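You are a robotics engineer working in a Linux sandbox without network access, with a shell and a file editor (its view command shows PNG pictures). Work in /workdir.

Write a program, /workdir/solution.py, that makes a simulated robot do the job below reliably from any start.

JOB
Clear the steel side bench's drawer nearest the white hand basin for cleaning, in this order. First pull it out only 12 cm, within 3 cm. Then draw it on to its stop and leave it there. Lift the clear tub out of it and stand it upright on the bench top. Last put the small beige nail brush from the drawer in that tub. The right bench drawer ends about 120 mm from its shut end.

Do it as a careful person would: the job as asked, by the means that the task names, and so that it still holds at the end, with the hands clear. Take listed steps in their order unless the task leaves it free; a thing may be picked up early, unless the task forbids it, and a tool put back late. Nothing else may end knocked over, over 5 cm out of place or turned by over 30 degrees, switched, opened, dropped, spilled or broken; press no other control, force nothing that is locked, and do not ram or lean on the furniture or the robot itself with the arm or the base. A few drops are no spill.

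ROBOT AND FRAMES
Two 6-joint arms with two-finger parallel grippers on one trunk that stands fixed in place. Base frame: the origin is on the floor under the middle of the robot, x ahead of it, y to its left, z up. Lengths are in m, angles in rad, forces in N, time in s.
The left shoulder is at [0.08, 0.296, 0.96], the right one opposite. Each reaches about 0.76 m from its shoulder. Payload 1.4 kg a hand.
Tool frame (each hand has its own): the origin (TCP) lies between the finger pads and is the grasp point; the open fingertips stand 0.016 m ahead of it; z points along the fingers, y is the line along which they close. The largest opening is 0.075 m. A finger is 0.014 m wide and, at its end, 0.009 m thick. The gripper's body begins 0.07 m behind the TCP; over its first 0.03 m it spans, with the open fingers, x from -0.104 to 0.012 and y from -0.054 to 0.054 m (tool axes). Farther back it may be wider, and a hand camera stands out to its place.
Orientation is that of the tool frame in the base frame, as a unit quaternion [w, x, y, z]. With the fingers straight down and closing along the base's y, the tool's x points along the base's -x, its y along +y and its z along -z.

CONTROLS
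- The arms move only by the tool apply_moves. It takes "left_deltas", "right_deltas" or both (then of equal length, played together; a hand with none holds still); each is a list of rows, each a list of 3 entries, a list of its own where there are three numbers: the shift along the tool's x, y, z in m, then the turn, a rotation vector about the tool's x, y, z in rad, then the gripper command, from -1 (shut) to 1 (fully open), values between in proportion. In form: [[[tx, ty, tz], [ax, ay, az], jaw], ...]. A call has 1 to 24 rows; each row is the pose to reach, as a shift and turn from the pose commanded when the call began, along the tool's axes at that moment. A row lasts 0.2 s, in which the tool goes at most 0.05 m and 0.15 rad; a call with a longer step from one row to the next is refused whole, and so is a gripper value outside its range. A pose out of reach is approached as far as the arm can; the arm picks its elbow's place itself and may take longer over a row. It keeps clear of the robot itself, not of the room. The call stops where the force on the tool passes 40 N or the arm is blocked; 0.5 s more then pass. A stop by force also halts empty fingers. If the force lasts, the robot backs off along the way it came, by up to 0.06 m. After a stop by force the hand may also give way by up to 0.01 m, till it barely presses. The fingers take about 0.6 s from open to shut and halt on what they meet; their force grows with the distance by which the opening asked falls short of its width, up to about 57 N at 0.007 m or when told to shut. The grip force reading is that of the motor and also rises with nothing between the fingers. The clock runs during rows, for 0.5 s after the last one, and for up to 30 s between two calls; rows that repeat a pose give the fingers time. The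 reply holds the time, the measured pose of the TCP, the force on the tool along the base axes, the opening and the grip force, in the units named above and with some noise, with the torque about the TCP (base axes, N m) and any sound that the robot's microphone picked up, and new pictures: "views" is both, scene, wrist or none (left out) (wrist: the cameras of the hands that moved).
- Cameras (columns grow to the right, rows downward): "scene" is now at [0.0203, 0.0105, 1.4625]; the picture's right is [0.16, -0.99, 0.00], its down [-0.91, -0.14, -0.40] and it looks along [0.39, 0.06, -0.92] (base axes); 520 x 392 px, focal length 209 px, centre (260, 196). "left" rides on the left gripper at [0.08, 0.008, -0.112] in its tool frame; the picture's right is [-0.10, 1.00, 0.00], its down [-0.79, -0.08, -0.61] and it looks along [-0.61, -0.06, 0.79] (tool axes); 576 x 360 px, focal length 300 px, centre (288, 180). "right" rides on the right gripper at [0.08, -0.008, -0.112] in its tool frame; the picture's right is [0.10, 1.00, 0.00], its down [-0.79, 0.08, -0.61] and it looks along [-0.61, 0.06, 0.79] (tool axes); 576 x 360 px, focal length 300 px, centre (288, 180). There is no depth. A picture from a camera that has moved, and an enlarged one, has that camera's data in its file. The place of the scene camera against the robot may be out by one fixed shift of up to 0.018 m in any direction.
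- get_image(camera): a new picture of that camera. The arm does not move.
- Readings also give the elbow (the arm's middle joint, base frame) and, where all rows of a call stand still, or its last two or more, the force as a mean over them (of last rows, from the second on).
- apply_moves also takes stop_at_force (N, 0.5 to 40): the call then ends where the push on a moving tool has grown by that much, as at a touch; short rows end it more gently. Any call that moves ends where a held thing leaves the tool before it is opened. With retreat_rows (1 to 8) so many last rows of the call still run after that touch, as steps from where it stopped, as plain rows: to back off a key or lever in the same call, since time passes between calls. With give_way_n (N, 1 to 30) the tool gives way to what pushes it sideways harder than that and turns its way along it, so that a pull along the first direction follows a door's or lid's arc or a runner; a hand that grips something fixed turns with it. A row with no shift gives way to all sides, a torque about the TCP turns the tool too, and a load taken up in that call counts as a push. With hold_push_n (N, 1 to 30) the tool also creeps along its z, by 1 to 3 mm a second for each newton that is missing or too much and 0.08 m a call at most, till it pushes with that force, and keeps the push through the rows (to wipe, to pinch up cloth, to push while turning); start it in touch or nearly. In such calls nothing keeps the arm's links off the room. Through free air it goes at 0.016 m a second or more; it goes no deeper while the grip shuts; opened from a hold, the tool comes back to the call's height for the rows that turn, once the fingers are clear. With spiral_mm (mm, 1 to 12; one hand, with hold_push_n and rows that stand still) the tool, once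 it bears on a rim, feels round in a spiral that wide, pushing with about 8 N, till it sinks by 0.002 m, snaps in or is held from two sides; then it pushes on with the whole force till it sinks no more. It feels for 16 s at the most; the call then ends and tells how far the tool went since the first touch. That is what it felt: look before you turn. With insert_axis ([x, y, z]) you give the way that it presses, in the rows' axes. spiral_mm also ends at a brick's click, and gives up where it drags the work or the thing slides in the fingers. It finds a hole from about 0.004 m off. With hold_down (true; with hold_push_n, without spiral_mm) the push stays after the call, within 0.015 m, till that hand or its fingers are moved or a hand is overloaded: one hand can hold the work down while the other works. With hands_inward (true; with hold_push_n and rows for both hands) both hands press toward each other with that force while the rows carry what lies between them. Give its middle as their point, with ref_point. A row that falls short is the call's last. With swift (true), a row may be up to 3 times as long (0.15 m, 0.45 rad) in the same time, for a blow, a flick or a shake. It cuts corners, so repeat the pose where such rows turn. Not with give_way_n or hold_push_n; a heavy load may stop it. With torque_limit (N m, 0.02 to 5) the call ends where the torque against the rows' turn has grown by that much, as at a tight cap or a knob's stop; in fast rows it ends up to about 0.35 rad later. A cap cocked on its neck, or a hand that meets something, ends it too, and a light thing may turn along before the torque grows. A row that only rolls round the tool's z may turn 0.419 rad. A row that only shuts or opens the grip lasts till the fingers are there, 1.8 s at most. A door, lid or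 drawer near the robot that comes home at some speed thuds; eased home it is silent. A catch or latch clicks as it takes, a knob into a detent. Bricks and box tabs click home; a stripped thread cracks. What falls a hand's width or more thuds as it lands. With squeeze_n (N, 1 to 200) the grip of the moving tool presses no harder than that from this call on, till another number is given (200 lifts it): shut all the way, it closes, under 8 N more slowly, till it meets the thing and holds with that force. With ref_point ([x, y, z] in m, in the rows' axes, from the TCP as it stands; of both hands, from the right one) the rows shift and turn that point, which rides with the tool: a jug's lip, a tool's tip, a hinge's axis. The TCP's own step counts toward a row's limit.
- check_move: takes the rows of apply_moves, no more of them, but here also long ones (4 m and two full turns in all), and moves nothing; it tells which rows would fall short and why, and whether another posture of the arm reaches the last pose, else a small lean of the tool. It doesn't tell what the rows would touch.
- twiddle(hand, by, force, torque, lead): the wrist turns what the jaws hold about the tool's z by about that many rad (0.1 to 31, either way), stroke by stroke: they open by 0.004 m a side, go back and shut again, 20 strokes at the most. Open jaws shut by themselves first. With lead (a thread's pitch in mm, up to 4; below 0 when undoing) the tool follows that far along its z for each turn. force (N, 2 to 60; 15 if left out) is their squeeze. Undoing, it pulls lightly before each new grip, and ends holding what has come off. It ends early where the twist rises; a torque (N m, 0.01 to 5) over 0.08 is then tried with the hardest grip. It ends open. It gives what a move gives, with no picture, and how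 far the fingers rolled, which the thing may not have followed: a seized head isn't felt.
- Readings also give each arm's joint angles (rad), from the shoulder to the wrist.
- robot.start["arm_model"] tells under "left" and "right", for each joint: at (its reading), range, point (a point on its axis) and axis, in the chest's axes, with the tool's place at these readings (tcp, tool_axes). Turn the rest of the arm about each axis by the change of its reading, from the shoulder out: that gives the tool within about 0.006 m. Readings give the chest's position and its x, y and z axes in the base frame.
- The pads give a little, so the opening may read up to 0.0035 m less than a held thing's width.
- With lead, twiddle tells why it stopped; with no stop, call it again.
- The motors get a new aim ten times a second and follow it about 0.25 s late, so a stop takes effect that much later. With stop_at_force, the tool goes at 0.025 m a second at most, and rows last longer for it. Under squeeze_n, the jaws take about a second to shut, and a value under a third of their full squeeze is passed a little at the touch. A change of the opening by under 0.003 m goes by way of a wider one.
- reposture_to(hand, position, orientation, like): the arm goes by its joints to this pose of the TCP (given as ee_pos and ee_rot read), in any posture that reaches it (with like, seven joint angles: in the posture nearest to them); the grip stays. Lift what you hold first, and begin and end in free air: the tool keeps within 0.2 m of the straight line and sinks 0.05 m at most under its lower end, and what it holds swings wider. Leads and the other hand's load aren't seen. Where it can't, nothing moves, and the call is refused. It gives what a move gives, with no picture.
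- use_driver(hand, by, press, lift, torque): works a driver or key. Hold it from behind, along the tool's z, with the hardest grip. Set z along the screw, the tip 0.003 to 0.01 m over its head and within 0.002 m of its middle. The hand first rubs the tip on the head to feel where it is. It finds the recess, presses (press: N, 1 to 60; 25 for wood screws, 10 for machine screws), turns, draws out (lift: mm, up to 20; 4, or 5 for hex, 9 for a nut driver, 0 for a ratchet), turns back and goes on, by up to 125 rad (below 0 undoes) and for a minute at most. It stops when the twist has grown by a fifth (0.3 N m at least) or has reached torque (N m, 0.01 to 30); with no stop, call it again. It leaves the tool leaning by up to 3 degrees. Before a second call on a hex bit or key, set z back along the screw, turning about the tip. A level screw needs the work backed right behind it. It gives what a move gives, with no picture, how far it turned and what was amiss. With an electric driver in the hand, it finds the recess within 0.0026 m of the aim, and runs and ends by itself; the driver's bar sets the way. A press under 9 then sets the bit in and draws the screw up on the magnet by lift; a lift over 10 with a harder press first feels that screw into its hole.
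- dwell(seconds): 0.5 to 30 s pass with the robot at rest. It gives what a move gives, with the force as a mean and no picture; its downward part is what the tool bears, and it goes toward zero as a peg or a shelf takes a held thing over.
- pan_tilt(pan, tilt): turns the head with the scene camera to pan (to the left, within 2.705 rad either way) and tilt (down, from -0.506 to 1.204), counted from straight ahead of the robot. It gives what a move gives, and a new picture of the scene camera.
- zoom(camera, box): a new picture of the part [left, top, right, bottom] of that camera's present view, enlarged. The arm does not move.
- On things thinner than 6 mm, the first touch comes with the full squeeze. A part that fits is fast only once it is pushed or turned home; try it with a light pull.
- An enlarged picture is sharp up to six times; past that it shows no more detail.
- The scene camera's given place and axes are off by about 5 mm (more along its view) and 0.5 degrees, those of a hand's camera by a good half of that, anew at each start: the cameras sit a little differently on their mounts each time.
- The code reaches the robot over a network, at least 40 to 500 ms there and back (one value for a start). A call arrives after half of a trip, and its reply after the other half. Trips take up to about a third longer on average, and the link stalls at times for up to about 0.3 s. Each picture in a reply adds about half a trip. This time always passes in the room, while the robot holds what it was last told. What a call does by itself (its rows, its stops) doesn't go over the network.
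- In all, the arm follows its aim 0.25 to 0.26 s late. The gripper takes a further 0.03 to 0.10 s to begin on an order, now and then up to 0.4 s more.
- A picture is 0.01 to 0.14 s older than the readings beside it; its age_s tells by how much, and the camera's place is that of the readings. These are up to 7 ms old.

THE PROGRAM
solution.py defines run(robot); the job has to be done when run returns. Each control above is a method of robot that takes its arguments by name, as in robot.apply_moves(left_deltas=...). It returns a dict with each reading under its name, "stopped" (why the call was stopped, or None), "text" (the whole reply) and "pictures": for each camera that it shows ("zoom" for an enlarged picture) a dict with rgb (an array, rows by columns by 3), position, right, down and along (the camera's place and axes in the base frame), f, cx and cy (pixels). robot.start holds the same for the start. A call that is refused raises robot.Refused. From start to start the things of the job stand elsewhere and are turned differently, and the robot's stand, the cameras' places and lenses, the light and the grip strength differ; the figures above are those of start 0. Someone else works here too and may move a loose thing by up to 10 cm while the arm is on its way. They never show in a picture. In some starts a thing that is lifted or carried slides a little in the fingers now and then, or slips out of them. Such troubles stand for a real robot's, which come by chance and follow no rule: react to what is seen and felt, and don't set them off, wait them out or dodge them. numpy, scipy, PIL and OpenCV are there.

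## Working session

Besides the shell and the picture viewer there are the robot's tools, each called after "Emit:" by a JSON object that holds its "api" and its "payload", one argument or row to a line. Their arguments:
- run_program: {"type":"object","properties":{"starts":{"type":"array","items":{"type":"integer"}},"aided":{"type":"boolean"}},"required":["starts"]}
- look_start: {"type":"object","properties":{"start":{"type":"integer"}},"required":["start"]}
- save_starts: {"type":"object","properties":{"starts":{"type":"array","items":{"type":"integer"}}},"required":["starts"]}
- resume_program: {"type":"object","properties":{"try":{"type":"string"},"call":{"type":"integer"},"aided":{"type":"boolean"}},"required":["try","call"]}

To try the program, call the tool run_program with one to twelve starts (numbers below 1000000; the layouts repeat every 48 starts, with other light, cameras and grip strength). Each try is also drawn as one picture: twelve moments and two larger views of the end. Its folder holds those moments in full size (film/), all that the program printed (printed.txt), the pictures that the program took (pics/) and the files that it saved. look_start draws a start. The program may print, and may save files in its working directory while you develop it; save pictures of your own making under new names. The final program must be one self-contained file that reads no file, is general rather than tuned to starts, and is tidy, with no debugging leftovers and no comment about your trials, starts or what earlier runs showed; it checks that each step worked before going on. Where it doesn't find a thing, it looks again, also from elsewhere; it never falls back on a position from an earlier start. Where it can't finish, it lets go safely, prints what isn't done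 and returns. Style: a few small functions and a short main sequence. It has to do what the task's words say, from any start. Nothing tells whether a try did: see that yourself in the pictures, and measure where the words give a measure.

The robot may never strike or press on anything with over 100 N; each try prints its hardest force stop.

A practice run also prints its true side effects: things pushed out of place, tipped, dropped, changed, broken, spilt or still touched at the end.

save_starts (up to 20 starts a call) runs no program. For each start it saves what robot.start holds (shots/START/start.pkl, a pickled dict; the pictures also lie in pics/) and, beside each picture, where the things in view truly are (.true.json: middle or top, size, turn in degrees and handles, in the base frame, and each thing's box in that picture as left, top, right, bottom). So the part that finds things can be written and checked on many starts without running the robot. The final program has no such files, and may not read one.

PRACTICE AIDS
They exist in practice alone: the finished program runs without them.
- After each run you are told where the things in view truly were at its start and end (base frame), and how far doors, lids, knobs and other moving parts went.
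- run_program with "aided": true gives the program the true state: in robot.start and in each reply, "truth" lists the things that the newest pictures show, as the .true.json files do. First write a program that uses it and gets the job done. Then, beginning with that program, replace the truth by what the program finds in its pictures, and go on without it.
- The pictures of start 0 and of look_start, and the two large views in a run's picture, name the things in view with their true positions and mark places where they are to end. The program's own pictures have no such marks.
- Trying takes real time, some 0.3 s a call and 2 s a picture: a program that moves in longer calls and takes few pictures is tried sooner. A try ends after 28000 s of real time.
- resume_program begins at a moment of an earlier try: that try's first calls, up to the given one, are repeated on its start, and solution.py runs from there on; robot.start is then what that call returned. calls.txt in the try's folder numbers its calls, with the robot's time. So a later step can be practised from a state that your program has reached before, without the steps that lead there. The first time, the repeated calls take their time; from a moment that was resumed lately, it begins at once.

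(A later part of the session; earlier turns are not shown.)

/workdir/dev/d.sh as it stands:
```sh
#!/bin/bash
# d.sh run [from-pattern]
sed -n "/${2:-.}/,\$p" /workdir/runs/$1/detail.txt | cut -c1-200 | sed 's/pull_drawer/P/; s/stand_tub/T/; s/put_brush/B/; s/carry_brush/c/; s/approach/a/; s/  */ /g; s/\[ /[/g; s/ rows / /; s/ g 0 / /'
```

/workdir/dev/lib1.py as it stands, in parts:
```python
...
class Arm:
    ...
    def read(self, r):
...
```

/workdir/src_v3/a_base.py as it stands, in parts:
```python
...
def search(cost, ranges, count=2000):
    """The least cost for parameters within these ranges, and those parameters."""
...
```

Emit:
{"api": "run_program", "payload": {
  "starts": [31,38,47,51,52,92,88,63,50,68,71,61],
  "aided": true
}}

```text
start 31: the program ran to its end; ended at 384 s after 144 calls; force stops 0; side effects: none; picture: runs/025_start31/film.png
truly, at the start (base frame, m): right bench drawer middle [0.787, 0.142, 0.714], slid to 0.0 (shut 0.0, open 0.36); steel pan middle [0.496, 0.422, 0.91], turned -45.0 degrees; middle bench drawer middle [0.5, 0.429, 0.714], slid to 0.0 (shut 0.0, open 0.36)
truly, at the end (base frame, m): right bench drawer middle [0.533, -0.112, 0.714], slid to 0.36 (shut 0.0, open 0.36); clear tub middle [0.645, 0.123, 0.91], turned -81.0 degrees; side bench top [0.544, 0.544, 0.86], turned -135.0 degrees; nail brush middle [0.658, 0.126, 0.881], turned -147.0 degrees; flour scoop middle [0.325, 0.591, 0.887], turned -43.0 degrees; steel pan middle [0.496, 0.422, 0.91], turned -45.0 degrees; tray of chicken breast middle [0.162, 0.752, 0.884], turned -47.0 degrees; middle bench drawer middle [0.5, 0.429, 0.714], slid to 0.0 (shut 0.0, open 0.36)
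truly, parts that move: right bench drawer slides from 0 (shut) to 360 (open) mm: 0 at the start, 0 to 360 on the way, 360 at the end; middle bench drawer slides from 0 (shut) to 360 (open) mm: 0 at the start, 0 to 0 on the way, 0 at the end
Trouble while trying to put the brush in the tub: the right arm was stopped (stopped in row 11 (right hand): the held thing left the tool; the commanded pose is now the measured one)
Done.
END out 0.36 tub [-0.087  0.093  0.86 ] 0 brush [0.007 0.011 0.004]

start 38: the program ran to its end; ended at 272 s after 103 calls; force stops 0; side effects: none; picture: runs/025_start38/film.png
truly, at the start (base frame, m): right bench drawer middle [0.787, 0.142, 0.714], slid to 0.0 (shut 0.0, open 0.36); steel pan middle [0.496, 0.422, 0.91], turned -45.0 degrees; middle bench drawer middle [0.5, 0.429, 0.714], slid to 0.0 (shut 0.0, open 0.36)
truly, at the end (base frame, m): right bench drawer middle [0.533, -0.112, 0.714], slid to 0.359 (shut 0.0, open 0.36); clear tub middle [0.609, 0.13, 0.91], turned -169.0 degrees; side bench top [0.544, 0.544, 0.86], turned -135.0 degrees; nail brush middle [0.585, 0.118, 0.909], turned -109.0 degrees; flour scoop middle [0.325, 0.591, 0.887], turned -43.0 degrees; steel pan middle [0.496, 0.422, 0.91], turned -45.0 degrees; middle bench drawer middle [0.5, 0.429, 0.714], slid to 0.0 (shut 0.0, open 0.36)
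truly, parts that move: right bench drawer slides from 0 (shut) to 360 (open) mm: 0 at the start, 0 to 360 on the way, 359 at the end; middle bench drawer slides from 0 (shut) to 360 (open) mm: 0 at the start, 0 to 0 on the way, 0 at the end; double wall unit light button slides from 0 (shut) to 2 (open) mm: -0 at the start, -0 to -0 on the way, -0 at the end
Done.
END out 0.359 tub [-0.117  0.072  0.86 ] 0 brush [-0.008 -0.025 -0.002]

start 47: the program ran to its end; ended at 374 s after 127 calls; force stops 0; side effects: none; picture: runs/025_start47/film.png
truly, at the start (base frame, m): right bench drawer middle [0.822, 0.178, 0.714], slid to 0.0 (shut 0.0, open 0.36); steel pan middle [0.532, 0.457, 0.91], turned -45.0 degrees; middle bench drawer middle [0.535, 0.465, 0.714], slid to 0.0 (shut 0.0, open 0.36)
truly, at the end (base frame, m): right bench drawer middle [0.568, -0.077, 0.714], slid to 0.36 (shut 0.0, open 0.36); clear tub middle [0.704, 0.22, 0.91], turned -10.0 degrees; side bench top [0.58, 0.58, 0.86], turned -135.0 degrees; nail brush middle [0.738, 0.219, 0.881], turned -114.0 degrees; steel pan middle [0.532, 0.457, 0.91], turned -45.0 degrees; flour scoop middle [0.36, 0.626, 0.887], turned -43.0 degrees; middle bench drawer middle [0.535, 0.465, 0.714], slid to 0.0 (shut 0.0, open 0.36); tray of chicken breast middle [0.198, 0.787, 0.884], turned -47.0 degrees
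truly, parts that move: right bench drawer slides from 0 (shut) to 360 (open) mm: 0 at the start, 0 to 360 on the way, 360 at the end; middle bench drawer slides from 0 (shut) to 360 (open) mm: 0 at the start, 0 to 0 on the way, 0 at the end
Done.
END out 0.36 tub [-0.114  0.152  0.86 ] 0 brush [0.025 0.023 0.004]

start 51: the program ran to its end; ended at 274 s after 118 calls; force stops 0; side effects: none; picture: runs/025_start51/film.png
truly, at the start (base frame, m): right bench drawer middle [0.787, 0.213, 0.714], slid to 0.0 (shut 0.0, open 0.36); steel pan middle [0.496, 0.492, 0.91], turned -45.0 degrees; middle bench drawer middle [0.5, 0.5, 0.714], slid to 0.0 (shut 0.0, open 0.36)
truly, at the end (base frame, m): right bench drawer middle [0.533, -0.042, 0.714], slid to 0.36 (shut 0.0, open 0.36); clear tub middle [0.661, 0.205, 0.91], turned 169.0 degrees; side bench top [0.544, 0.615, 0.86], turned -135.0 degrees; nail brush middle [0.659, 0.201, 0.881], turned -171.0 degrees; steel pan middle [0.496, 0.492, 0.91], turned -45.0 degrees; flour scoop middle [0.325, 0.662, 0.887], turned -43.0 degrees; middle bench drawer middle [0.5, 0.5, 0.714], slid to 0.0 (shut 0.0, open 0.36)
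truly, parts that move: right bench drawer slides from 0 (shut) to 360 (open) mm: 0 at the start, 0 to 360 on the way, 360 at the end; middle bench drawer slides from 0 (shut) to 360 (open) mm: 0 at the start, 0 to 0 on the way, 0 at the end
Trouble while trying to stand the tub on the bench top: the left arm was stopped (stopped in row 10 (left hand): the held thing left the tool; the commanded pose is now the measured one)
Done.
END out 0.36 tub [-0.083  0.112  0.86 ] 0 brush [ 0.001 -0.004  0.004]

start 52: the program ran to its end; ended at 235 s after 104 calls; force stops 0; side effects: none; picture: runs/025_start52/film.png
truly, at the start (base frame, m): right bench drawer middle [0.787, 0.142, 0.714], slid to 0.0 (shut 0.0, open 0.36); steel pan middle [0.496, 0.422, 0.91], turned -45.0 degrees; middle bench drawer middle [0.5, 0.429, 0.714], slid to 0.0 (shut 0.0, open 0.36)
truly, at the end (base frame, m): right bench drawer middle [0.533, -0.112, 0.714], slid to 0.3599 (shut 0.0, open 0.36); clear tub middle [0.64, 0.131, 0.91], turned -77.0 degrees; side bench top [0.544, 0.544, 0.86], turned -135.0 degrees; nail brush middle [0.642, 0.128, 0.881], turned -125.0 degrees; steel pan middle [0.496, 0.422, 0.91], turned -45.0 degrees; flour scoop middle [0.325, 0.591, 0.887], turned -43.0 degrees; tray of chicken breast middle [0.162, 0.752, 0.884], turned -47.0 degrees; middle bench drawer middle [0.5, 0.429, 0.714], slid to 0.0 (shut 0.0, open 0.36)
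truly, parts that move: right bench drawer slides from 0 (shut) to 360 (open) mm: 0 at the start, 0 to 360 on the way, 359.9 at the end; middle bench drawer slides from 0 (shut) to 360 (open) mm: 0 at the start, 0 to 0 on the way, 0 at the end; double wall unit light button slides from 0 (shut) to 2 (open) mm: -0 at the start, -0 to -0 on the way, -0 at the end
Done.
END out 0.3599 tub [-0.096  0.095  0.86 ] 0 brush [ 0.004 -0.001  0.004]

start 92: the program ran to its end; ended at 318 s after 105 calls; force stops 0; side effects: none; picture: runs/025_start92/film.png
truly, at the start (base frame, m): right bench drawer middle [0.929, 0.001, 0.714], slid to 0.0 (shut 0.0, open 0.36); side bench top [0.686, 0.403, 0.86], turned -135.0 degrees; flour scoop middle [0.466, 0.45, 0.887], turned -43.0 degrees; tray of chicken breast middle [0.304, 0.61, 0.884], turned -47.0 degrees; left bench drawer middle [0.354, 0.575, 0.714], slid to 0.0 (shut 0.0, open 0.36); steel pan middle [0.638, 0.28, 0.91], turned -45.0 degrees; middle bench drawer middle [0.641, 0.288, 0.714], slid to 0.0 (shut 0.0, open 0.36)
truly, at the end (base frame, m): right bench drawer middle [0.674, -0.254, 0.714], slid to 0.36 (shut 0.0, open 0.36); clear tub middle [0.773, -0.066, 0.91], turned -138.0 degrees; side bench top [0.686, 0.403, 0.86], turned -135.0 degrees; nail brush middle [0.573, -0.165, 0.698], turned 96.0 degrees; flour scoop middle [0.466, 0.45, 0.887], turned -43.0 degrees; tray of chicken breast middle [0.304, 0.61, 0.884], turned -47.0 degrees; left bench drawer middle [0.354, 0.575, 0.714], slid to 0.0 (shut 0.0, open 0.36); steel pan middle [0.638, 0.28, 0.91], turned -45.0 degrees
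truly, parts that move: right bench drawer slides from 0 (shut) to 360 (open) mm: 0 at the start, 0 to 360 on the way, 360 at the end; left bench drawer slides from 0 (shut) to 360 (open) mm: 0 at the start, 0 to 0 on the way, 0 at the end; middle bench drawer slides from 0 (shut) to 360 (open) mm: 0 at the start, 0 to 0 on the way, 0 at the end
Trouble while trying to stand the tub on the bench top: there is no safe way to move the tub
Trouble while trying to stand the tub on the bench top: there is no safe way to move the tub
Trouble while trying to stand the tub on the bench top: there is no safe way to move the tub
Trouble while trying to stand the tub on the bench top: there is no safe way to move the tub
Trouble while trying to stand the tub on the bench top: there is no safe way to move the tub
Trouble while trying to stand the tub on the bench top: there is no safe way to move the tub
Trouble while trying to stand the tub on the bench top: there is no safe way to move the tub
Trouble while trying to stand the tub on the bench top: there is no safe way to move the tub
Not done: could not stand the tub on the bench top, nor do what comes after
END out 0.36 tub [-0.063  0.049  0.86 ] 0 brush [-0.071 -0.211 -0.179]

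start 88: the program ran to its end; ended at 542 s after 189 calls; force stops 0; side effects: none; picture: runs/025_start88/film.png
truly, at the start (base frame, m): right bench drawer middle [0.858, 0.142, 0.714], slid to 0.0 (shut 0.0, open 0.36); steel pan middle [0.567, 0.422, 0.91], turned -45.0 degrees; middle bench drawer middle [0.571, 0.429, 0.714], slid to 0.0 (shut 0.0, open 0.36)
truly, at the end (base frame, m): right bench drawer middle [0.603, -0.112, 0.714], slid to 0.3599 (shut 0.0, open 0.36); clear tub middle [0.694, 0.122, 0.91], turned -142.0 degrees; side bench top [0.615, 0.544, 0.86], turned -135.0 degrees; nail brush middle [0.697, 0.13, 0.881], turned -123.0 degrees; flour scoop middle [0.395, 0.591, 0.887], turned -43.0 degrees; steel pan middle [0.567, 0.422, 0.91], turned -45.0 degrees; middle bench drawer middle [0.571, 0.429, 0.714], slid to 0.0 (shut 0.0, open 0.36)
truly, parts that move: right bench drawer slides from 0 (shut) to 360 (open) mm: 0 at the start, 0 to 360 on the way, 359.9 at the end; middle bench drawer slides from 0 (shut) to 360 (open) mm: 0 at the start, 0 to 0 on the way, 0 at the end
Trouble while trying to stand the tub on the bench top: the right arm was stopped (stopped in row 11 (right hand): the held thing left the tool; the commanded pose is now the measured one)
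Trouble while trying to stand the tub on the bench top: the fingers missed the tub
Done.
END out 0.3599 tub [-0.102  0.076  0.86 ] 0 brush [-0.004  0.008  0.004]

start 63: the program ran to its end; ended at 225 s after 100 calls; force stops 0; side effects: none; picture: runs/025_start63/film.png
truly, at the start (base frame, m): right bench drawer middle [0.787, 0.142, 0.714], slid to 0.0 (shut 0.0, open 0.36); steel pan middle [0.496, 0.422, 0.91], turned -45.0 degrees; middle bench drawer middle [0.5, 0.429, 0.714], slid to 0.0 (shut 0.0, open 0.36)
truly, at the end (base frame, m): right bench drawer middle [0.533, -0.112, 0.714], slid to 0.36 (shut 0.0, open 0.36); clear tub middle [0.637, 0.14, 0.91], turned 63.0 degrees; side bench top [0.544, 0.544, 0.86], turned -135.0 degrees; nail brush middle [0.63, 0.143, 0.881], turned 166.0 degrees; steel pan middle [0.496, 0.422, 0.91], turned -45.0 degrees; flour scoop middle [0.325, 0.591, 0.887], turned -43.0 degrees; middle bench drawer middle [0.5, 0.429, 0.714], slid to 0.0 (shut 0.0, open 0.36); tray of chicken breast middle [0.162, 0.752, 0.884], turned -47.0 degrees
truly, parts that move: right bench drawer slides from 0 (shut) to 360 (open) mm: 0 at the start, 0 to 360 on the way, 360 at the end; middle bench drawer slides from 0 (shut) to 360 (open) mm: 0 at the start, 0 to 0 on the way, 0 at the end
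Done.
END out 0.36 tub [-0.105  0.099  0.86 ] 0 brush [-0.007 -0.003  0.004]

start 50: the program ran to its end; ended at 390 s after 143 calls; force stops 0; side effects: none; picture: runs/025_start50/film.png
truly, at the start (base frame, m): right bench drawer middle [0.787, 0.213, 0.714], slid to 0.0 (shut 0.0, open 0.36); steel pan middle [0.496, 0.492, 0.91], turned -45.0 degrees; middle bench drawer middle [0.5, 0.5, 0.714], slid to 0.0 (shut 0.0, open 0.36)
truly, at the end (base frame, m): right bench drawer middle [0.533, -0.042, 0.714], slid to 0.36 (shut 0.0, open 0.36); clear tub middle [0.61, 0.203, 0.91], turned 99.0 degrees; side bench top [0.544, 0.615, 0.86], turned -135.0 degrees; nail brush middle [0.614, 0.219, 0.881], turned -158.0 degrees; steel pan middle [0.496, 0.492, 0.91], turned -45.0 degrees; flour scoop middle [0.325, 0.662, 0.887], turned -43.0 degrees; middle bench drawer middle [0.5, 0.5, 0.714], slid to 0.0 (shut 0.0, open 0.36)
truly, parts that move: right bench drawer slides from 0 (shut) to 360 (open) mm: 0 at the start, 0 to 360 on the way, 360 at the end; middle bench drawer slides from 0 (shut) to 360 (open) mm: 0 at the start, 0 to 0 on the way, 0 at the end
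Trouble while trying to stand the tub on the bench top: the left arm was stopped (stopped in row 10 (left hand): the held thing left the tool; the commanded pose is now the measured one)
Done.
END out 0.36 tub [-0.118  0.074  0.86 ] 0 brush [-0.008  0.014  0.004]

start 68: the program ran to its end; ended at 245 s after 99 calls; force stops 0; side effects: none; picture: runs/025_start68/film.png
truly, at the start (base frame, m): right bench drawer middle [0.858, 0.142, 0.714], slid to 0.0 (shut 0.0, open 0.36); steel pan middle [0.567, 0.422, 0.91], turned -45.0 degrees; middle bench drawer middle [0.571, 0.429, 0.714], slid to 0.0 (shut 0.0, open 0.36)
truly, at the end (base frame, m): right bench drawer middle [0.603, -0.112, 0.714], slid to 0.36 (shut 0.0, open 0.36); clear tub middle [0.69, 0.116, 0.91], turned 148.0 degrees; side bench top [0.615, 0.544, 0.86], turned -135.0 degrees; nail brush middle [0.689, 0.123, 0.881], turned 46.0 degrees; flour scoop middle [0.395, 0.591, 0.887], turned -43.0 degrees; steel pan middle [0.567, 0.422, 0.91], turned -45.0 degrees; tray of chicken breast middle [0.233, 0.752, 0.884], turned -47.0 degrees; middle bench drawer middle [0.571, 0.429, 0.714], slid to 0.0 (shut 0.0, open 0.36)
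truly, parts that move: right bench drawer slides from 0 (shut) to 360 (open) mm: 0 at the start, 0 to 360 on the way, 360 at the end; middle bench drawer slides from 0 (shut) to 360 (open) mm: 0 at the start, 0 to 0 on the way, 0 at the end
Done.
END out 0.36 tub [-0.1    0.069  0.86 ] 0 brush [-0.006  0.004  0.004]

start 71: the program ran to its end; ended at 535 s after 188 calls; force stops 0; side effects: none; picture: runs/025_start71/film.png
truly, at the start (base frame, m): right bench drawer middle [0.752, 0.178, 0.714], slid to 0.0 (shut 0.0, open 0.36); steel pan middle [0.461, 0.457, 0.91], turned -45.0 degrees; middle bench drawer middle [0.465, 0.465, 0.714], slid to 0.0 (shut 0.0, open 0.36)
truly, at the end (base frame, m): right bench drawer middle [0.497, -0.077, 0.714], slid to 0.3596 (shut 0.0, open 0.36); clear tub middle [0.645, 0.188, 0.91], turned 159.0 degrees; side bench top [0.509, 0.58, 0.86], turned -135.0 degrees; nail brush middle [0.666, 0.191, 0.882], turned 99.0 degrees; steel pan middle [0.461, 0.457, 0.91], turned -45.0 degrees; flour scoop middle [0.289, 0.626, 0.887], turned -43.0 degrees; middle bench drawer middle [0.465, 0.465, 0.714], slid to 0.0 (shut 0.0, open 0.36)
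truly, parts that move: right bench drawer slides from 0 (shut) to 360 (open) mm: 0 at the start, 0 to 360 on the way, 359.6 at the end; middle bench drawer slides from 0 (shut) to 360 (open) mm: 0 at the start, 0 to 0 on the way, 0 at the end
Trouble while trying to stand the tub on the bench top: the hand met something on its way
Done.
END out 0.3596 tub [-0.083  0.138  0.86 ] 0 brush [0.013 0.017 0.004]

start 61: the program ran to its end; ended at 347 s after 146 calls; force stops 0; side effects: none; picture: runs/025_start61/film.png
truly, at the start (base frame, m): right bench drawer middle [0.822, 0.107, 0.714], slid to 0.0 (shut 0.0, open 0.36); steel pan middle [0.532, 0.386, 0.91], turned -45.0 degrees; flour scoop middle [0.36, 0.556, 0.887], turned -43.0 degrees; middle bench drawer middle [0.535, 0.394, 0.714], slid to 0.0 (shut 0.0, open 0.36)
truly, at the end (base frame, m): right bench drawer middle [0.568, -0.148, 0.714], slid to 0.3598 (shut 0.0, open 0.36); clear tub middle [0.674, 0.105, 0.91], turned 140.0 degrees; side bench top [0.58, 0.509, 0.86], turned -135.0 degrees; nail brush middle [0.652, 0.129, 0.882], turned -140.0 degrees; flour scoop middle [0.36, 0.556, 0.887], turned -43.0 degrees; steel pan middle [0.532, 0.386, 0.91], turned -45.0 degrees; middle bench drawer middle [0.535, 0.394, 0.714], slid to 0.0 (shut 0.0, open 0.36); left bench drawer middle [0.248, 0.681, 0.714], slid to 0.0 (shut 0.0, open 0.36)
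truly, parts that move: right bench drawer slides from 0 (shut) to 360 (open) mm: 0 at the start, 0 to 360 on the way, 359.8 at the end; middle bench drawer slides from 0 (shut) to 360 (open) mm: 0 at the start, 0 to 0 on the way, 0 at the end; left bench drawer slides from 0 (shut) to 360 (open) mm: 0 at the start, 0 to 0 on the way, 0 at the end; double wall unit light button slides from 0 (shut) to 2 (open) mm: -0 at the start, -0 to -0 on the way, -0 at the end
Trouble while trying to put the brush in the tub: the right arm was stopped (stopped in row 14 (right hand): the held thing left the tool; the commanded pose is now the measured one)
Done.
END out 0.3598 tub [-0.104  0.1    0.86 ] 0 brush [-0.033  0.001  0.004]
```

```bash
cd /workdir; python3 dev/ev.py 025; dev/d.sh 025_start92 'find clear tub' | grep -v ' reg \|reposture\|rest.travel\|plan_survey' | head -75 | cut -c1-175
```

```text
31  t:3.3,1.8,2.1,1.6 b:0.0,0.0 sr7/5 sr17/18 pr2/0 pr13/0 F18 [86 tub carry_tub.release [11, 1, -17]] [135 brush carry_brush.release [1, 35, -40]]
38  t:3.9,3.8,4.0 b:0.4 sr31/16 pr6/0 F14 [65 tub carry_tub.release [3, 4, -19]] [94 brush carry_brush.release [1, -3, -12]]
47  t:20.5,2.6,2.9,3.5,2.9,3.1 b:0.1,0.1 sr5/6 sl10/8 pl6/0 F17 [88 tub carry_tub.release [1, 4, -8]] [120 brush carry_brush.move [-18, 54, -121]]
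50  t:2.7,3.2,3.2,3.6,4.0,3.9 b:1.7,0.4 d:0.0 sl6/4 sl14/7 pl8/0 F14 [107 brush put_brush.move [24, 11, 0]] [135 brush carry_brush.release [1, 3, -29]]
51  t:1.7,0.9 b:0.1 sl21/5 sl19/7 pl7/0 F15 [110 brush carry_brush.release [4, 1, -40]]
52  t:2.0 b:0.3 sr29/18 pr16/0 F20 [67 tub carry_tub.release [2, 5, -19]] [95 brush carry_brush.release [-7, 21, -60]]
61  t:2.0 b:9.4,8.7,0.3,0.2,0.3 d:0.0,0.0 sr15/20 pr2/0 pr14/0 F16 [65 tub carry_tub.release [-6, 8, -19]] [87 brush put_brush.move [45, 4, 0]] [138 brush carry_brush.release [11, 18, -75]]
63  t:1.8 b:0.0 sr17/22 pl10/0 F15 [64 tub carry_tub.release [-4, 7, -24]] [92 brush carry_brush.release [-10, 1, -46]]
68  t:3.7,3.7,3.7 b:0.1 sr14/25 pr14/0 F17 [62 tub carry_tub.release [-7, 10, -22]] [90 brush carry_brush.release [25, 25, -65]]
71  t:1.8,0.3 b:0.0 sl19/1 sl15/8 pl6/0 F18 [126 tub right_tub.release [2, 2, -10]] [127 tub right_tub.move [-8, -15, -17]] [180 brush carry_brush.release [-1, 7, -47]]
88  t:9.2,5.7,5.9,5.2,5.9,5.9,11.2,5.3,5.3,5.2 b:6.0,3.9,1.3 d:0.0,0.0 sr6/6 sr4/6 sr10/26 pr10/0 F15 [102 tub approach.move [50, 47, 0]] [131 tub carry_tub.release [15, 25, -25]] [151 brush put_brush.move [23, 31, 0]] [181 brush carry_brush.release [-3, 41, -104]]
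92  t:22.6,7.4,7.8,4.9,4.4,4.4,114.9,114.8,115 sr9/5 sr7/25 F16 [86 tub carry_tub.release [-3, 8, -17]]
 85 find clear tub head 0.682 0.64 [0.043 -0.183 0.682] 21 err [-3. 0. 1.] 1 tilt 0
 85 find clear tub head 0.86 0.22 [0.006 0.06 0.86 ] 90 err [-40. 243. 179.] 70 tilt 0
 85 find nail brush head 0.682 0.45 [-0.135 -0.163 0.682] 132 err [-1. -0. 1.] -9 tilt 0
 85 find nail brush head 0.86 0.04 [0.22 0.012 0.86 ] 111 err [354. 175. 179.] -30 tilt 0
 85 search plan_tub 3744.4 [0.248, 1.1, 0.014, -0.142, 0.071, 0.504, 0.087]
 85 search plan_tub 22.6 [0.0, 1.1, 0.014, -0.119, 0.07, 0.668, 0.368]
 85 search plan_tub 144.1 [-0.09, -0.088, -0.535, 0.32, 1.1, 0.014, -0.246, 0.085, 0.429, 0.098]
 85 search plan_tub 7.4 [0.005, -0.164, 0.263, -0.803, 0.859, 0.02, -0.132, 0.07, 0.523, 0.45]
 85 search plan_tub 1722.4 [-0.071, -0.192, 0.957, 3.678, 0.314, 1.1, 0.014, -0.03]
 85 search plan_tub 7.8 [0.011, -0.179, 0.14, 0.165, 0.266, 0.997, 0.015, -0.007]
 127 #48 T.carry_tub.a.survey.travel r 14 f [-11 -10 -4] w 0.0747 at [-0.038 -0.267 0.916] lag [-1 3 -6] 1 
 127 find clear tub hand 0.682 0.53 [0.045 -0.183 0.682] 21 err [-1. 0. 1.] 1 tilt 0
 131 #50 T.carry_tub.a.travel r 10 f [2 2 2] w 0.0547 at [-0.023 -0.13 0.858] lag [-1 0 -9] 0 
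 131 find clear tub hand 0.682 0.32 [0.039 -0.179 0.682] 21 err [-7. 4. 1.] 1 tilt 0
 131 find clear tub head 0.682 0.21 [-0.099 -0.113 0.682] 0 err [-145. 70. 1.] -20 tilt 0
 136 #53 T.carry_tub.a.move r 2 f [0 0 1] w 0.0547 at [-0.025 -0.13 0.848] lag [-1 -1 -7] 0 
 139 #54 T.carry_tub.a.move r 12 f [-7 -9 3] w 0.0547 at [0.021 -0.111 0.766] lag [0 -2 -6] 1 
 141 #55 T.carry_tub.take r 5 f [-1 -2 2] w 0.0170 g 59 at [0.024 -0.113 0.768] lag [-2 0 -8] 1 | in hand [32 -73 19] foot 0.680 tilt 1
 143 #56 T.carry_tub.lift r 6 f [0 -1 -3] w 0.0170 g 59 at [0.013 -0.12 0.774] lag [9 7 30] 3 | in hand [35 -73 21] foot 0.679 tilt 4
 144 #57 T.carry_tub.move r 3 f [4 6 -4] w 0.0170 g 59 at [0.02 -0.112 0.785] lag [13 6 27] 4 | in hand [36 -72 20] foot 0.690 tilt 3
 145 #58 T.carry_tub.move r 1 f [-1 1 -3] w 0.0170 g 59 at [0.024 -0.112 0.789] lag [12 6 26] 4 | in hand [35 -73 20] foot 0.697 tilt 2
 148 #59 T.carry_tub.move r 11 f [4 7 -5] w 0.0169 g 59 at [-0.043 -0.138 0.782] lag [10 12 32] 5 | in hand [40 -69 21] foot 0.678 tilt 5
 150 #60 T.carry_tub.settle r 8 f [-2 -4 3] w 0.0169 g 59 at [-0.042 -0.133 0.775] lag [-3 1 -7] 1 | in hand [37 -72 19] foot 0.679 tilt 3
 151 #61 T.carry_tub.release r 1 f [0 2 -1] w 0.0169 g 59 at [-0.041 -0.134 0.776] lag [-1 0 -1] 0 | in hand [38 -70 19] foot 0.679 tilt 3
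 153 #62 T.carry_tub.release r 5 f [0 0 0] w 0.0547 at [-0.041 -0.134 0.776] lag [-1 0 0] 0 
 156 #63 T.carry_tub.move r 13 f [2 4 -2] w 0.0547 at [-0.071 -0.173 0.853] lag [-2 -1 3] 0 
 162 find clear tub head 0.682 0.65 [0.011 -0.179 0.682] 54 err [-2. -1. 1.] 1 tilt 0
 162 find clear tub head 0.86 0.22 [0.004 0.06 0.86 ] 90 err [-9. 238. 179.] 37 tilt 0
 162 find nail brush head 0.682 0.45 [-0.133 -0.161 0.682] 126 err [1. 2. 1.] -15 tilt 0
 162 find nail brush head 0.86 0.03 [0.164 -0.036 0.86 ] 168 err [298. 127. 179.] 27 tilt 0
 162 search plan_tub 1932.8 [7.402, 1.1, 0.014, -0.113, 0.071, -0.249, 0.305]
 162 search plan_tub 4.9 [0.2, 0.902, 0.015, -0.059, 0.072, 0.428, 0.45]
 162 search plan_tub 140.3 [-0.09, -0.072, -0.529, 0.584, 1.1, 0.014, -0.199, 0.123, 0.203, 0.182]
 162 search plan_tub 4.4 [0.004, -0.154, -0.839, 0.915, 0.871, 0.018, -0.088, 0.078, -0.449, 0.45]
 162 search plan_tub 845.0 [-0.076, -0.134, 0.366, 0.124, 7.044, 1.1, 0.014, -0.03]
 162 search plan_tub 4.4 [-0.02, -0.108, -0.635, 1.332, 0.797, 0.678, 0.028, -0.0]
 202 #71 T.carry_tub.a.survey.travel r 12 f [-8 -9 -3] w 0.0749 at [-0.061 -0.254 0.921] lag [1 1 -4] 1 
 202 find clear tub hand 0.682 0.60 [0.013 -0.177 0.682] 51 err [0. 1. 1.] -2 tilt 0
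 208 #73 T.carry_tub.a.travel r 13 f [-2 -3 2] w 0.0546 at [-0.066 -0.161 0.861] lag [-3 1 -7] 1 
 208 find clear tub hand 0.682 0.41 [0.009 -0.179 0.682] 51 err [-4. -1. 1.] -2 tilt 0
 208 find clear tub head 0.682 0.18 [-0.133 -0.109 0.682] 138 err [-146. 69. 1.] 85 tilt 0
 212 #76 T.carry_tub.a.move r 1 f [-2 -2 2] w 0.0546 at [-0.068 -0.16 0.856] lag [-3 1 -8] 1 
 215 #77 T.carry_tub.a.move r 13 f [-3 -4 2] w 0.0546 at [-0.043 -0.125 0.764] lag [0 2 -4] 1 
 216 #78 T.carry_tub.a.move r 1 f [-4 -4 1] w 0.0546 at [-0.04 -0.123 0.766] lag [2 2 -3] 0 
 218 #79 T.carry_tub.take r 5 f [-2 -2 2] w 0.0172 g 59 at [-0.037 -0.122 0.769] lag [-2 0 -6] 1 | in hand [38 -71 14] foot 0.680 tilt 1
 220 #80 T.carry_tub.lift r 6 f [4 5 -7] w 0.0170 g 58 at [-0.046 -0.131 0.78 ] lag [8 10 28] 4 | in hand [42 -69 16] foot 0.677 tilt 5
 221 #81 T.carry_tub.move r 3 f [0 -2 -2] w 0.0169 g 59 at [-0.043 -0.123 0.786] lag [14 11 26] 5 | in hand [42 -70 15] foot 0.687 tilt 4
 225 #82 T.carry_tub.move r 16 f [5 8 -2] w 0.0169 g 60 at [-0.032 -0.116 0.983] lag [9 5 35] 6 | in hand [43 -67 14] foot 0.886 tilt 3
 229 #83 T.carry_tub.move r 15 f [-5 -10 -5] w 0.0169 g 59 at [-0.125 0.043 1.011] lag [1 9 39] 8 | in hand [42 -65 12] foot 0.877 tilt 25
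 232 #84 T.carry_tub.settle r 13 f [2 4 2] w 0.0169 g 59 at [-0.128 0.043 0.969] lag [-6 4 1] 2 | in hand [40 -66 11] foot 0.844 tilt 25
 233 #85 T.carry_tub.release r 1 f [-2 -2 0] w 0.0169 g 59 at [-0.126 0.042 0.967] lag [-2 1 1] 1 | in hand [40 -65 12] foot 0.844 tilt 24
 235 #86 T.carry_tub.release r 5 f [-3 -4 0] w 0.0549 at [-0.126 0.042 0.967] lag [-1 1 1] 1 
 238 #87 T.carry_tub.move r 11 f [5 8 0] w 0.0549 at [-0.132 -0.012 1.026] lag [1 -3 7] 0 
 244 find clear tub head 0.682 0.19 [0.025 -0.029 0.682] 0 err [88. -78. -178.] -87 tilt 0
 244 find clear tub head 0.86 0.51 [-0.066 0.046 0.86 ] 87 err [-3. -3. 0.] 0 tilt 0
 244 search plan_tub 908.3 [7.479, 1.1, 0.014, -0.202, 0.099, -0.07, 0.062]
 244 search plan_tub 114.9 [0.0, 1.1, 0.014, -0.046, 0.078, 0.442, 0.373]
 244 FAILED there is no safe way to move the tub
 244 find clear tub head 0.682 0.19 [0.025 -0.029 0.682] 0 err [88. -78. -178.] -87 tilt 0
 244 find clear tub head 0.86 0.52 [-0.066 0.046 0.86 ] 87 err [-3. -3. 0.] 0 tilt 0
 244 search plan_tub 902.9 [7.953, 1.1, 0.014, -0.126, 0.07, -0.232, 0.248]
 244 search plan_tub 114.8 [0.044, 1.1, 0.014, -0.053, 0.077, 0.296, 0.343]
 244 FAILED there is no safe way to move the tub
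 244 find clear tub head 0.682 0.19 [-0.013 -0.029 0.682] 0 err [50. -78. -178.] -87 tilt 0
 244 find clear tub head 0.86 0.51 [-0.066 0.046 0.86 ] 87 err [-3. -3. 0.] 0 tilt 0
 244 search plan_tub 903.2 [7.63, 1.1, 0.014, -0.1, 0.07, -0.085, 0.442]
 244 search plan_tub 115.0 [0.457, 1.1, 0.014, -0.103, 0.07, 0.588, 0.212]
 244 FAILED there is no safe way to move the tub
 244 find clear tub head 0.682 0.19 [0.027 -0.029 0.682] 0 err [90. -78. -178.] -87 tilt 0
 244 find clear tub head 0.86 0.52 [-0.066 0.046 0.86 ] 87 err [-3. -3. 0.] 0 tilt 0
 244 search plan_tub 903.1 [7.594, 1.1, 0.014, -0.114, 0.07, -0.101, 0.356]
 244 search plan_tub 115.0 [0.611, 1.1, 0.014, -0.044, 0.079, 0.272, 0.393]
 244 FAILED there is no safe way to move the tub
 244 find clear tub head 0.682 0.19 [-0.013 -0.029 0.682] 0 err [50. -78. -178.] -87 tilt 0
 244 find clear tub head 0.86 0.52 [-0.066 0.046 0.86 ] 87 err [-3. -3. 0.] 0 tilt 0
```

```bash
cd /workdir; for r in 017 018 019 020 021; do python3 dev/ev.py $r | python3 -c "
import sys,re
for l in sys.stdin:
    ev=[e for e in re.findall(r'\[\d+ \S+ \S+ \[.*?\]\]',l) if 'release' not in e]
    if ev: print('$r',l.split()[0],*ev)
"; done
```

```text
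018 9 [79 brush put_brush.move [40, 6, 0]]
018 13 [79 brush put_brush.move [37, 1, 1]]
019 4 [111 tub approach.travel [43, 37, 0]]
019 18 [79 brush put_brush.move [4, 24, 0]]
019 23 [75 tub approach.travel [14, 92, 0]]
020 30 [78 brush put_brush.move [8, 24, 1]]
020 37 [177 brush approach.move [12, -54, 0]] [180 brush put_brush.move [11, -4, 0]] [198 brush put_brush.move [30, 4, 0]]
020 38 [62 tub let_go.move [25, -187, -165]]
021 37 [108 brush put_brush.move [49, 4, 0]]
021 40 [109 brush put_brush.move [14, 23, 0]]
021 41 [83 brush put_brush.move [30, 58, 3]]
021 43 [106 brush put_brush.move [10, 0, 0]] [107 brush put_brush.move [16, 22, 1]]
```

```bash
cd /workdir; dev/d.sh 025_start71 'find clear tub' | grep -v ' reg \|reposture\|rest.travel\|plan_survey' | head -62 | cut -c1-175
```

```text
 100 find clear tub head 0.682 0.69 [0.079 -0.085 0.682] 141 err [-3. -2. 1.] 0 tilt 0
 100 find clear tub head 0.86 0.23 [0.04 0.06 0.86] 90 err [-42. 143. 179.] -51 tilt 0
 100 find nail brush head 0.682 0.68 [-0.105 -0.095 0.682] 117 err [-3. -3. 1.] -2 tilt 0
 100 find nail brush head 0.86 0.18 [-0.178 0.016 0.86 ] 102 err [-76. 108. 179.] -17 tilt 0
 100 search plan_tub 1.8 [6.227, 0.989, 0.015, -0.087, 0.128, 0.452, 0.125]
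 100 search plan_tub 2.1 [0.655, 0.9, 0.017, -0.1, 0.104, 0.36, 0.303]
 125 #48 T.carry_tub.a.survey.travel l 20 f [-14 -3 -4] w 0.0748 at [-0.04 -0.102 0.913] lag [1 -2 -6] 1 
 125 find clear tub hand 0.682 0.41 [0.083 -0.081 0.682] 141 err [1. 2. 1.] 0 tilt 0
 132 #50 T.carry_tub.a.travel l 18 f [3 1 2] w 0.0550 at [0.01 -0.114 0.858] lag [-4 0 -8] 1 
 132 find clear tub hand 0.682 0.31 [0.087 -0.067 0.682] 51 err [5. 16. 1.] -90 tilt 0
 132 find clear tub head 0.682 0.53 [0.079 -0.083 0.682] 141 err [-3. 0. 1.] 0 tilt 0
 137 #53 T.carry_tub.a.move l 2 f [1 0 2] w 0.0550 at [0.005 -0.115 0.849] lag [-3 1 -7] 1 
 141 #54 T.carry_tub.a.move l 13 f [-6 -1 2] w 0.0550 at [0.04 -0.144 0.766] lag [2 0 -5] 0 
 142 #55 T.carry_tub.a.move l 1 f [2 2 0] w 0.0550 at [0.047 -0.145 0.768] lag [1 -1 -5] 0 
 145 #56 T.carry_tub.take l 5 f [-5 -1 1] w 0.0172 g 51 at [0.049 -0.144 0.769] lag [-2 -2 -6] 1 | in hand [39 67 11] foot 0.681 tilt 0
 147 #57 T.carry_tub.lift l 6 f [1 0 -3] w 0.0169 g 51 at [0.039 -0.146 0.788] lag [8 0 19] 2 | in hand [53 69 20] foot 0.681 tilt 0
 149 #58 T.carry_tub.move l 5 f [6 3 -2] w 0.0168 g 51 at [0.05 -0.176 0.787] lag [7 -4 14] 3 | in hand [54 68 19] foot 0.680 tilt 1
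 153 #59 T.carry_tub.move l 16 f [-2 0 -5] w 0.0168 g 52 at [0.047 -0.183 0.982] lag [10 -1 24] 5 | in hand [55 64 20] foot 0.873 tilt 1
 161 #61 T.carry_tub.move l 9 f [-4 -2 -2] w 0.0032 g 51 at [-0.015 0.088 1.02 ] lag [0 7 4] 3 
 163 #62 T.carry_tub.move l 2 f [5 0 6] w 0.0032 g 51 at [-0.024 0.099 1.02 ] lag [1 3 -16] 2 
 164 #63 T.carry_tub.move l 2 f [5 0 10] w 0.0032 g 51 at [-0.023 0.1 1.019] lag [-1 -1 -35] 4 
 164 FAILED the hand met something on its way
 165 #64 let_go.let_go l 1 f [4 0 7] w 0.0032 g 50 at [-0.023 0.1 1.019] lag [-1 -1 -35] 4 
 167 #65 let_go.let_go l 2 f [2 -1 5] w 0.0032 g 51 at [-0.023 0.101 1.02 ] lag [0 0 -26] 3 
 168 #66 let_go.let_go l 2 f [-5 -3 2] w 0.0032 g 51 at [-0.024 0.101 1.02 ] lag [0 2 -16] 2 
 169 #67 let_go.let_go l 2 f [-11 -2 -2] w 0.0032 g 51 at [-0.021 0.097 1.02 ] lag [2 2 -6] 1 
 171 #68 let_go.let_go l 2 f [-13 -3 -6] w 0.0032 g 51 at [-0.017 0.094 1.021] lag [2 1 4] 1 
 173 #69 let_go.let_go l 9 f [4 3 1] w 0.0032 g 51 at [-0.01 0.069 1.02 ] lag [6 -12 1] 3 
 175 #70 let_go.let_go l 2 f [7 3 2] w 0.0032 g 51 at [-0.008 0.061 1.02 ] lag [6 -13 0] 4 
 181 #71 let_go.let_go l 24 f [-16 -4 -8] w 0.0032 g 51 at [0.053 -0.177 0.989] lag [3 -5 17] 3 
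 182 #72 let_go.let_go l 1 f [-8 -2 -5] w 0.0032 g 51 at [0.053 -0.177 0.989] lag [3 -6 17] 3 
 186 #73 let_go.let_go l 16 f [-6 0 6] w 0.0032 g 51 at [0.075 -0.178 0.843] lag [-15 -1 -41] 6 
 187 #74 let_go.let_go l 1 f [-7 -1 6] w 0.0032 g 51 at [0.075 -0.178 0.843] lag [-15 -1 -43] 7 
 189 #75 let_go.let_go l 5 f [-7 -3 2] w 0.0032 g 51 at [0.068 -0.156 0.844] lag [-17 8 -39] 8 
 190 #76 let_go.let_go l 1 f [-9 -4 3] w 0.0032 g 51 at [0.068 -0.155 0.844] lag [-18 10 -39] 8 
 192 #77 let_go.let_go l 6 f [-6 -2 9] w 0.0036 g 51 at [0.079 -0.149 0.838] lag [-28 4 -75] 12 
 195 #78 let_go.let_go.release l 10 f [-10 -2 2] w 0.0036 g 51 at [0.08 -0.149 0.842] lag [-1 0 -4] 2 
 198 #79 let_go.let_go.release l 5 f [-6 -2 0] w 0.0551 at [0.079 -0.15 0.841] lag [0 1 -3] 1 
 201 #80 let_go.let_go.move l 12 f [5 1 -1] w 0.0551 at [0.037 -0.117 0.905] lag [-2 1 7] 1 
 210 find clear tub head 0.682 0.18 [0.093 -0.165 0.682] 48 err [49. 8. 21.] -90 tilt 78
 210 find clear tub head 0.86 0.24 [0.08 0.06 0.86] 90 err [36. 233. 199.] -48 tilt 78
 220 #86 T.find.survey.travel l 18 f [-10 -1 -2] w 0.0749 at [-0.087 -0.15 0.945] lag [0 1 -3] 1 
 220 find clear tub hand 0.682 0.31 [-0.003 -0.207 0.682] 0 err [-47. -34. 21.] 42 tilt 78
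 226 #88 T.find.survey.travel l 14 f [-8 -7 -6] w 0.0749 at [-0.207 0.109 1.056] lag [3 3 -3] 1 
 226 find clear tub hand 0.86 0.26 [0.118 0.124 0.86 ] 114 err [74. 297. 199.] -24 tilt 78
 238 #92 T.find.survey.travel r 16 f [-1 -4 0] w 0.0747 at [-0.022 -0.212 0.949] lag [1 1 -2] 1 
 238 find clear tub hand 0.682 0.21 [0.105 -0.239 0.682] 144 err [61. -66. 21.] 6 tilt 78
 244 #94 T.find.survey.travel r 11 f [0 0 0] w 0.0747 at [-0.114 0.004 0.993] lag [-1 2 -5] 0 
 244 find clear tub hand 0.86 0.26 [-0.244 0.38 0.86 ] 6 err [-288. 553. 199.] 48 tilt 78
 261 #99 T.find_tilted_tub.survey.travel l 19 f [-9 -1 -3] w 0.0749 at [-0.094 -0.147 0.944] lag [1 -1 -3] 1 
 274 #103 T.find_tilted_tub.survey.travel r 21 f [-3 -8 -2] w 0.0747 at [-0.017 -0.213 0.949] lag [-1 0 -1] 1 
 282 search <genexpr> -0.4 [0.044, -0.178, 3.06, 2.254, 0.128]
 282 search <genexpr> -0.5 [0.007, -0.208, 2.38, 0.511, 1.36]
 282 tilted 0.51 [0.007 -0.208 0.741] [0.675 0.708 0.209] 78
 282 find nail brush head 0.682 0.68 [-0.105 -0.095 0.682] 117 err [-3. -3. 1.] -2 tilt 0
 282 find nail brush head 0.86 0.18 [-0.174 0.016 0.86 ] 96 err [-72. 108. 179.] -23 tilt 0
 282 search plan_righting 1.6 [-0.325, 0.702, -0.005, 0.038, -0.135, 0.158]
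 282 search plan_righting 0.0 [-0.588, -0.041, 0.0, 0.042, -0.139, 0.094]
 324 #111 T.right_tub.a.survey.travel r 16 f [-2 -5 -4] w 0.0747 at [-0.018 -0.285 0.986] lag [-1 1 1] 0 
 331 #113 T.right_tub.a.travel r 22 f [-4 -8 -4] w 0.0396 at [0.052 -0.162 0.961] lag [3 0 -3] 1 
 334 #116 T.right_tub.a.move r 1 f [-4 -7 -2] w 0.0396 at [0.055 -0.163 0.961] lag [3 0 -5] 1 
 338 #117 T.right_tub.a.move r 15 f [0 0 2] w 0.0396 at [0.062 -0.15 0.851] lag [2 -2 -7] 1 
```

```bash
cd /workdir; cat > dev/land.py <<'EOF'
import glob,re,sys,numpy as np,json
rows=[]
for run in sorted(glob.glob('/workdir/runs/0*_start*')):
    if int(run.split('/')[-1][:3])<int(sys.argv[1]): continue
    try: D=open(run+'/detail.txt').read().split('\n')
    except: continue
    plans=[];took=None;ok=False
    for l in D:
        if 'search plan_tub' in l:
            v=json.loads(l[l.index('['):])
            if len(v)==7: plans.append((float(l.split()[3]),v))
        if re.search(r'(stand|carry)_tub.take',l): took=min(plans[-2:]) if plans else None; ok=False; arm=l.split()[3]
        if re.search(r'(stand|carry)_tub.release',l): ok=True
        m=re.search(r'find clear tub head 0.86 (\S+) \[(.*?)\] (\S+) err \[(.*?)\]',l)
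        if m and took and ok and float(m.group(1))>0.33:
            p=np.array(m.group(2).split(),float)-np.array(m.group(4).split(),float)/1000
            rows.append((run.split('/')[-1],arm,took[1][4],took[1][6],took[1][1],1000*(p[0]-took[1][3]),1000*(p[1]-took[1][4]))); took=None
for r in sorted(rows,key=lambda r:r[3]): print('%s %s v %.3f tip %.2f tilt %.2f  du %.0f dv %.0f'%r)
EOF
python3 dev/land.py 19 | awk '{printf "%s | ", $0; if (NR%2==0) print ""}'; echo; grep -h -B1 'FAILED.*left the tool' runs/0{17,18,19,20,21,25}_*/detail.txt | grep '#' | cut -c1-130
```

```text
020_start27 l v 0.136 tip -0.05 tilt 0.91  du 14 dv -4 | 025_start71 l v 0.129 tip -0.03 tilt 0.72  du 10 dv 10 | 
019_start21 r v 0.669 tip 0.01 tilt -0.10  du -138 dv -568 | 021_start31 r v 7.923 tip 0.02 tilt -0.10  du -915 dv -7816 | 
021_start39 r v 1.168 tip 0.02 tilt -0.17  du -3828 dv -1076 | 019_start20 r v 3.215 tip 0.02 tilt -0.13  du -3480 dv -3118 | 
020_start37 r v 0.195 tip 0.03 tilt -0.16  du -696 dv -69 | 021_start47 l v 3.488 tip 0.03 tilt -0.19  du -2920 dv -3384 | 
021_start44 r v 7.525 tip 0.03 tilt -0.12  du -1928 dv -7444 | 025_start51 l v 0.121 tip 0.03 tilt 0.87  du 9 dv -7 | 
019_start16 r v 7.771 tip 0.03 tilt -0.10  du -1734 dv -7690 | 019_start26 l v 0.124 tip 0.03 tilt 0.99  du -1 dv -9 | 
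020_start29 r v 7.999 tip 0.04 tilt -0.15  du -1907 dv -7921 | 021_start40 r v 4.362 tip 0.04 tilt -0.16  du -126 dv -4293 | 
021_start42 l v 0.122 tip 0.04 tilt 0.93  du -1 dv -7 | 021_start41 l v 0.121 tip 0.04 tilt 0.87  du -1 dv 1 | 
019_start25 l v 0.124 tip 0.05 tilt 0.84  du 3 dv -9 | 021_start45 l v 0.120 tip 0.05 tilt 0.99  du -7 dv -10 | 
020_start33 l v 0.129 tip 0.06 tilt 1.02  du 1 dv -3 | 020_start36 l v 0.124 tip 0.07 tilt 0.70  du -8 dv -4 | 
020_start35 l v 0.103 tip 0.08 tilt 0.97  du 0 dv -3 | 020_start30 l v 0.116 tip 0.08 tilt 0.74  du 3 dv 4 | 
025_start50 l v 0.077 tip 0.09 tilt 0.94  du 0 dv -3 | 019_start22 l v 0.144 tip 0.09 tilt 0.75  du -1 dv -12 | 
021_start37 l v 0.153 tip 0.10 tilt 0.94  du 12 dv -10 | 019_start24 l v 0.121 tip 0.10 tilt 1.08  du -6 dv -6 | 
020_start34 l v 0.109 tip 0.11 tilt 1.05  du 0 dv -4 | 023_start38 l v 0.072 tip 0.11 tilt 1.01  du -5 dv -3 | 
025_start47 l v 0.122 tip 0.12 tilt 1.06  du -3 dv -6 | 024_start1 l v 0.070 tip 0.12 tilt 0.82  du -4 dv -1 | 
024_start17 l v 0.133 tip 0.15 tilt 0.85  du 7 dv -4 | 020_start32 l v 0.104 tip 0.16 tilt 0.99  du 4 dv -4 | 
024_start9 l v 0.127 tip 0.20 tilt 0.62  du 7 dv -10 | 021_start43 l v 0.124 tip 0.20 tilt 0.95  du 3 dv -2 | 
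023_start14 r v 0.111 tip 0.26 tilt 0.95  du 4 dv -8 | 023_start33 l v 0.106 tip 0.26 tilt 0.59  du 4 dv -1 | 
025_start52 r v 0.091 tip 0.28 tilt 0.93  du 1 dv 3 | 025_start38 r v 0.071 tip 0.30 tilt 0.80  du 6 dv 1 | 
020_start31 r v 0.109 tip 0.32 tilt 0.95  du 6 dv -6 | 020_start28 r v 0.103 tip 0.32 tilt 0.96  du 0 dv -3 | 
025_start31 r v 0.105 tip 0.32 tilt 0.89  du 5 dv -12 | 019_start4 r v 0.093 tip 0.34 tilt 0.91  du 6 dv -9 | 
025_start61 r v 0.100 tip 0.34 tilt 0.94  du 0 dv 0 | 019_start23 r v 0.107 tip 0.34 tilt 0.88  du -1 dv -20 | 
019_start18 r v 0.102 tip 0.36 tilt 0.86  du -5 dv -1 | 021_start46 r v 0.100 tip 0.38 tilt 0.89  du 11 dv -8 | 
019_start15 r v 0.104 tip 0.39 tilt 0.85  du 8 dv -8 | 025_start63 r v 0.104 tip 0.39 tilt 0.86  du 1 dv -4 | 
019_start17 r v 0.103 tip 0.39 tilt 0.90  du 4 dv -8 | 025_start68 r v 0.079 tip 0.44 tilt 0.94  du -3 dv -10 | 
025_start88 r v 0.070 tip 0.45 tilt 0.86  du 6 dv 7 | 025_start92 r v 0.072 tip 0.45 tilt 0.90  du -4 dv -23 | 
```

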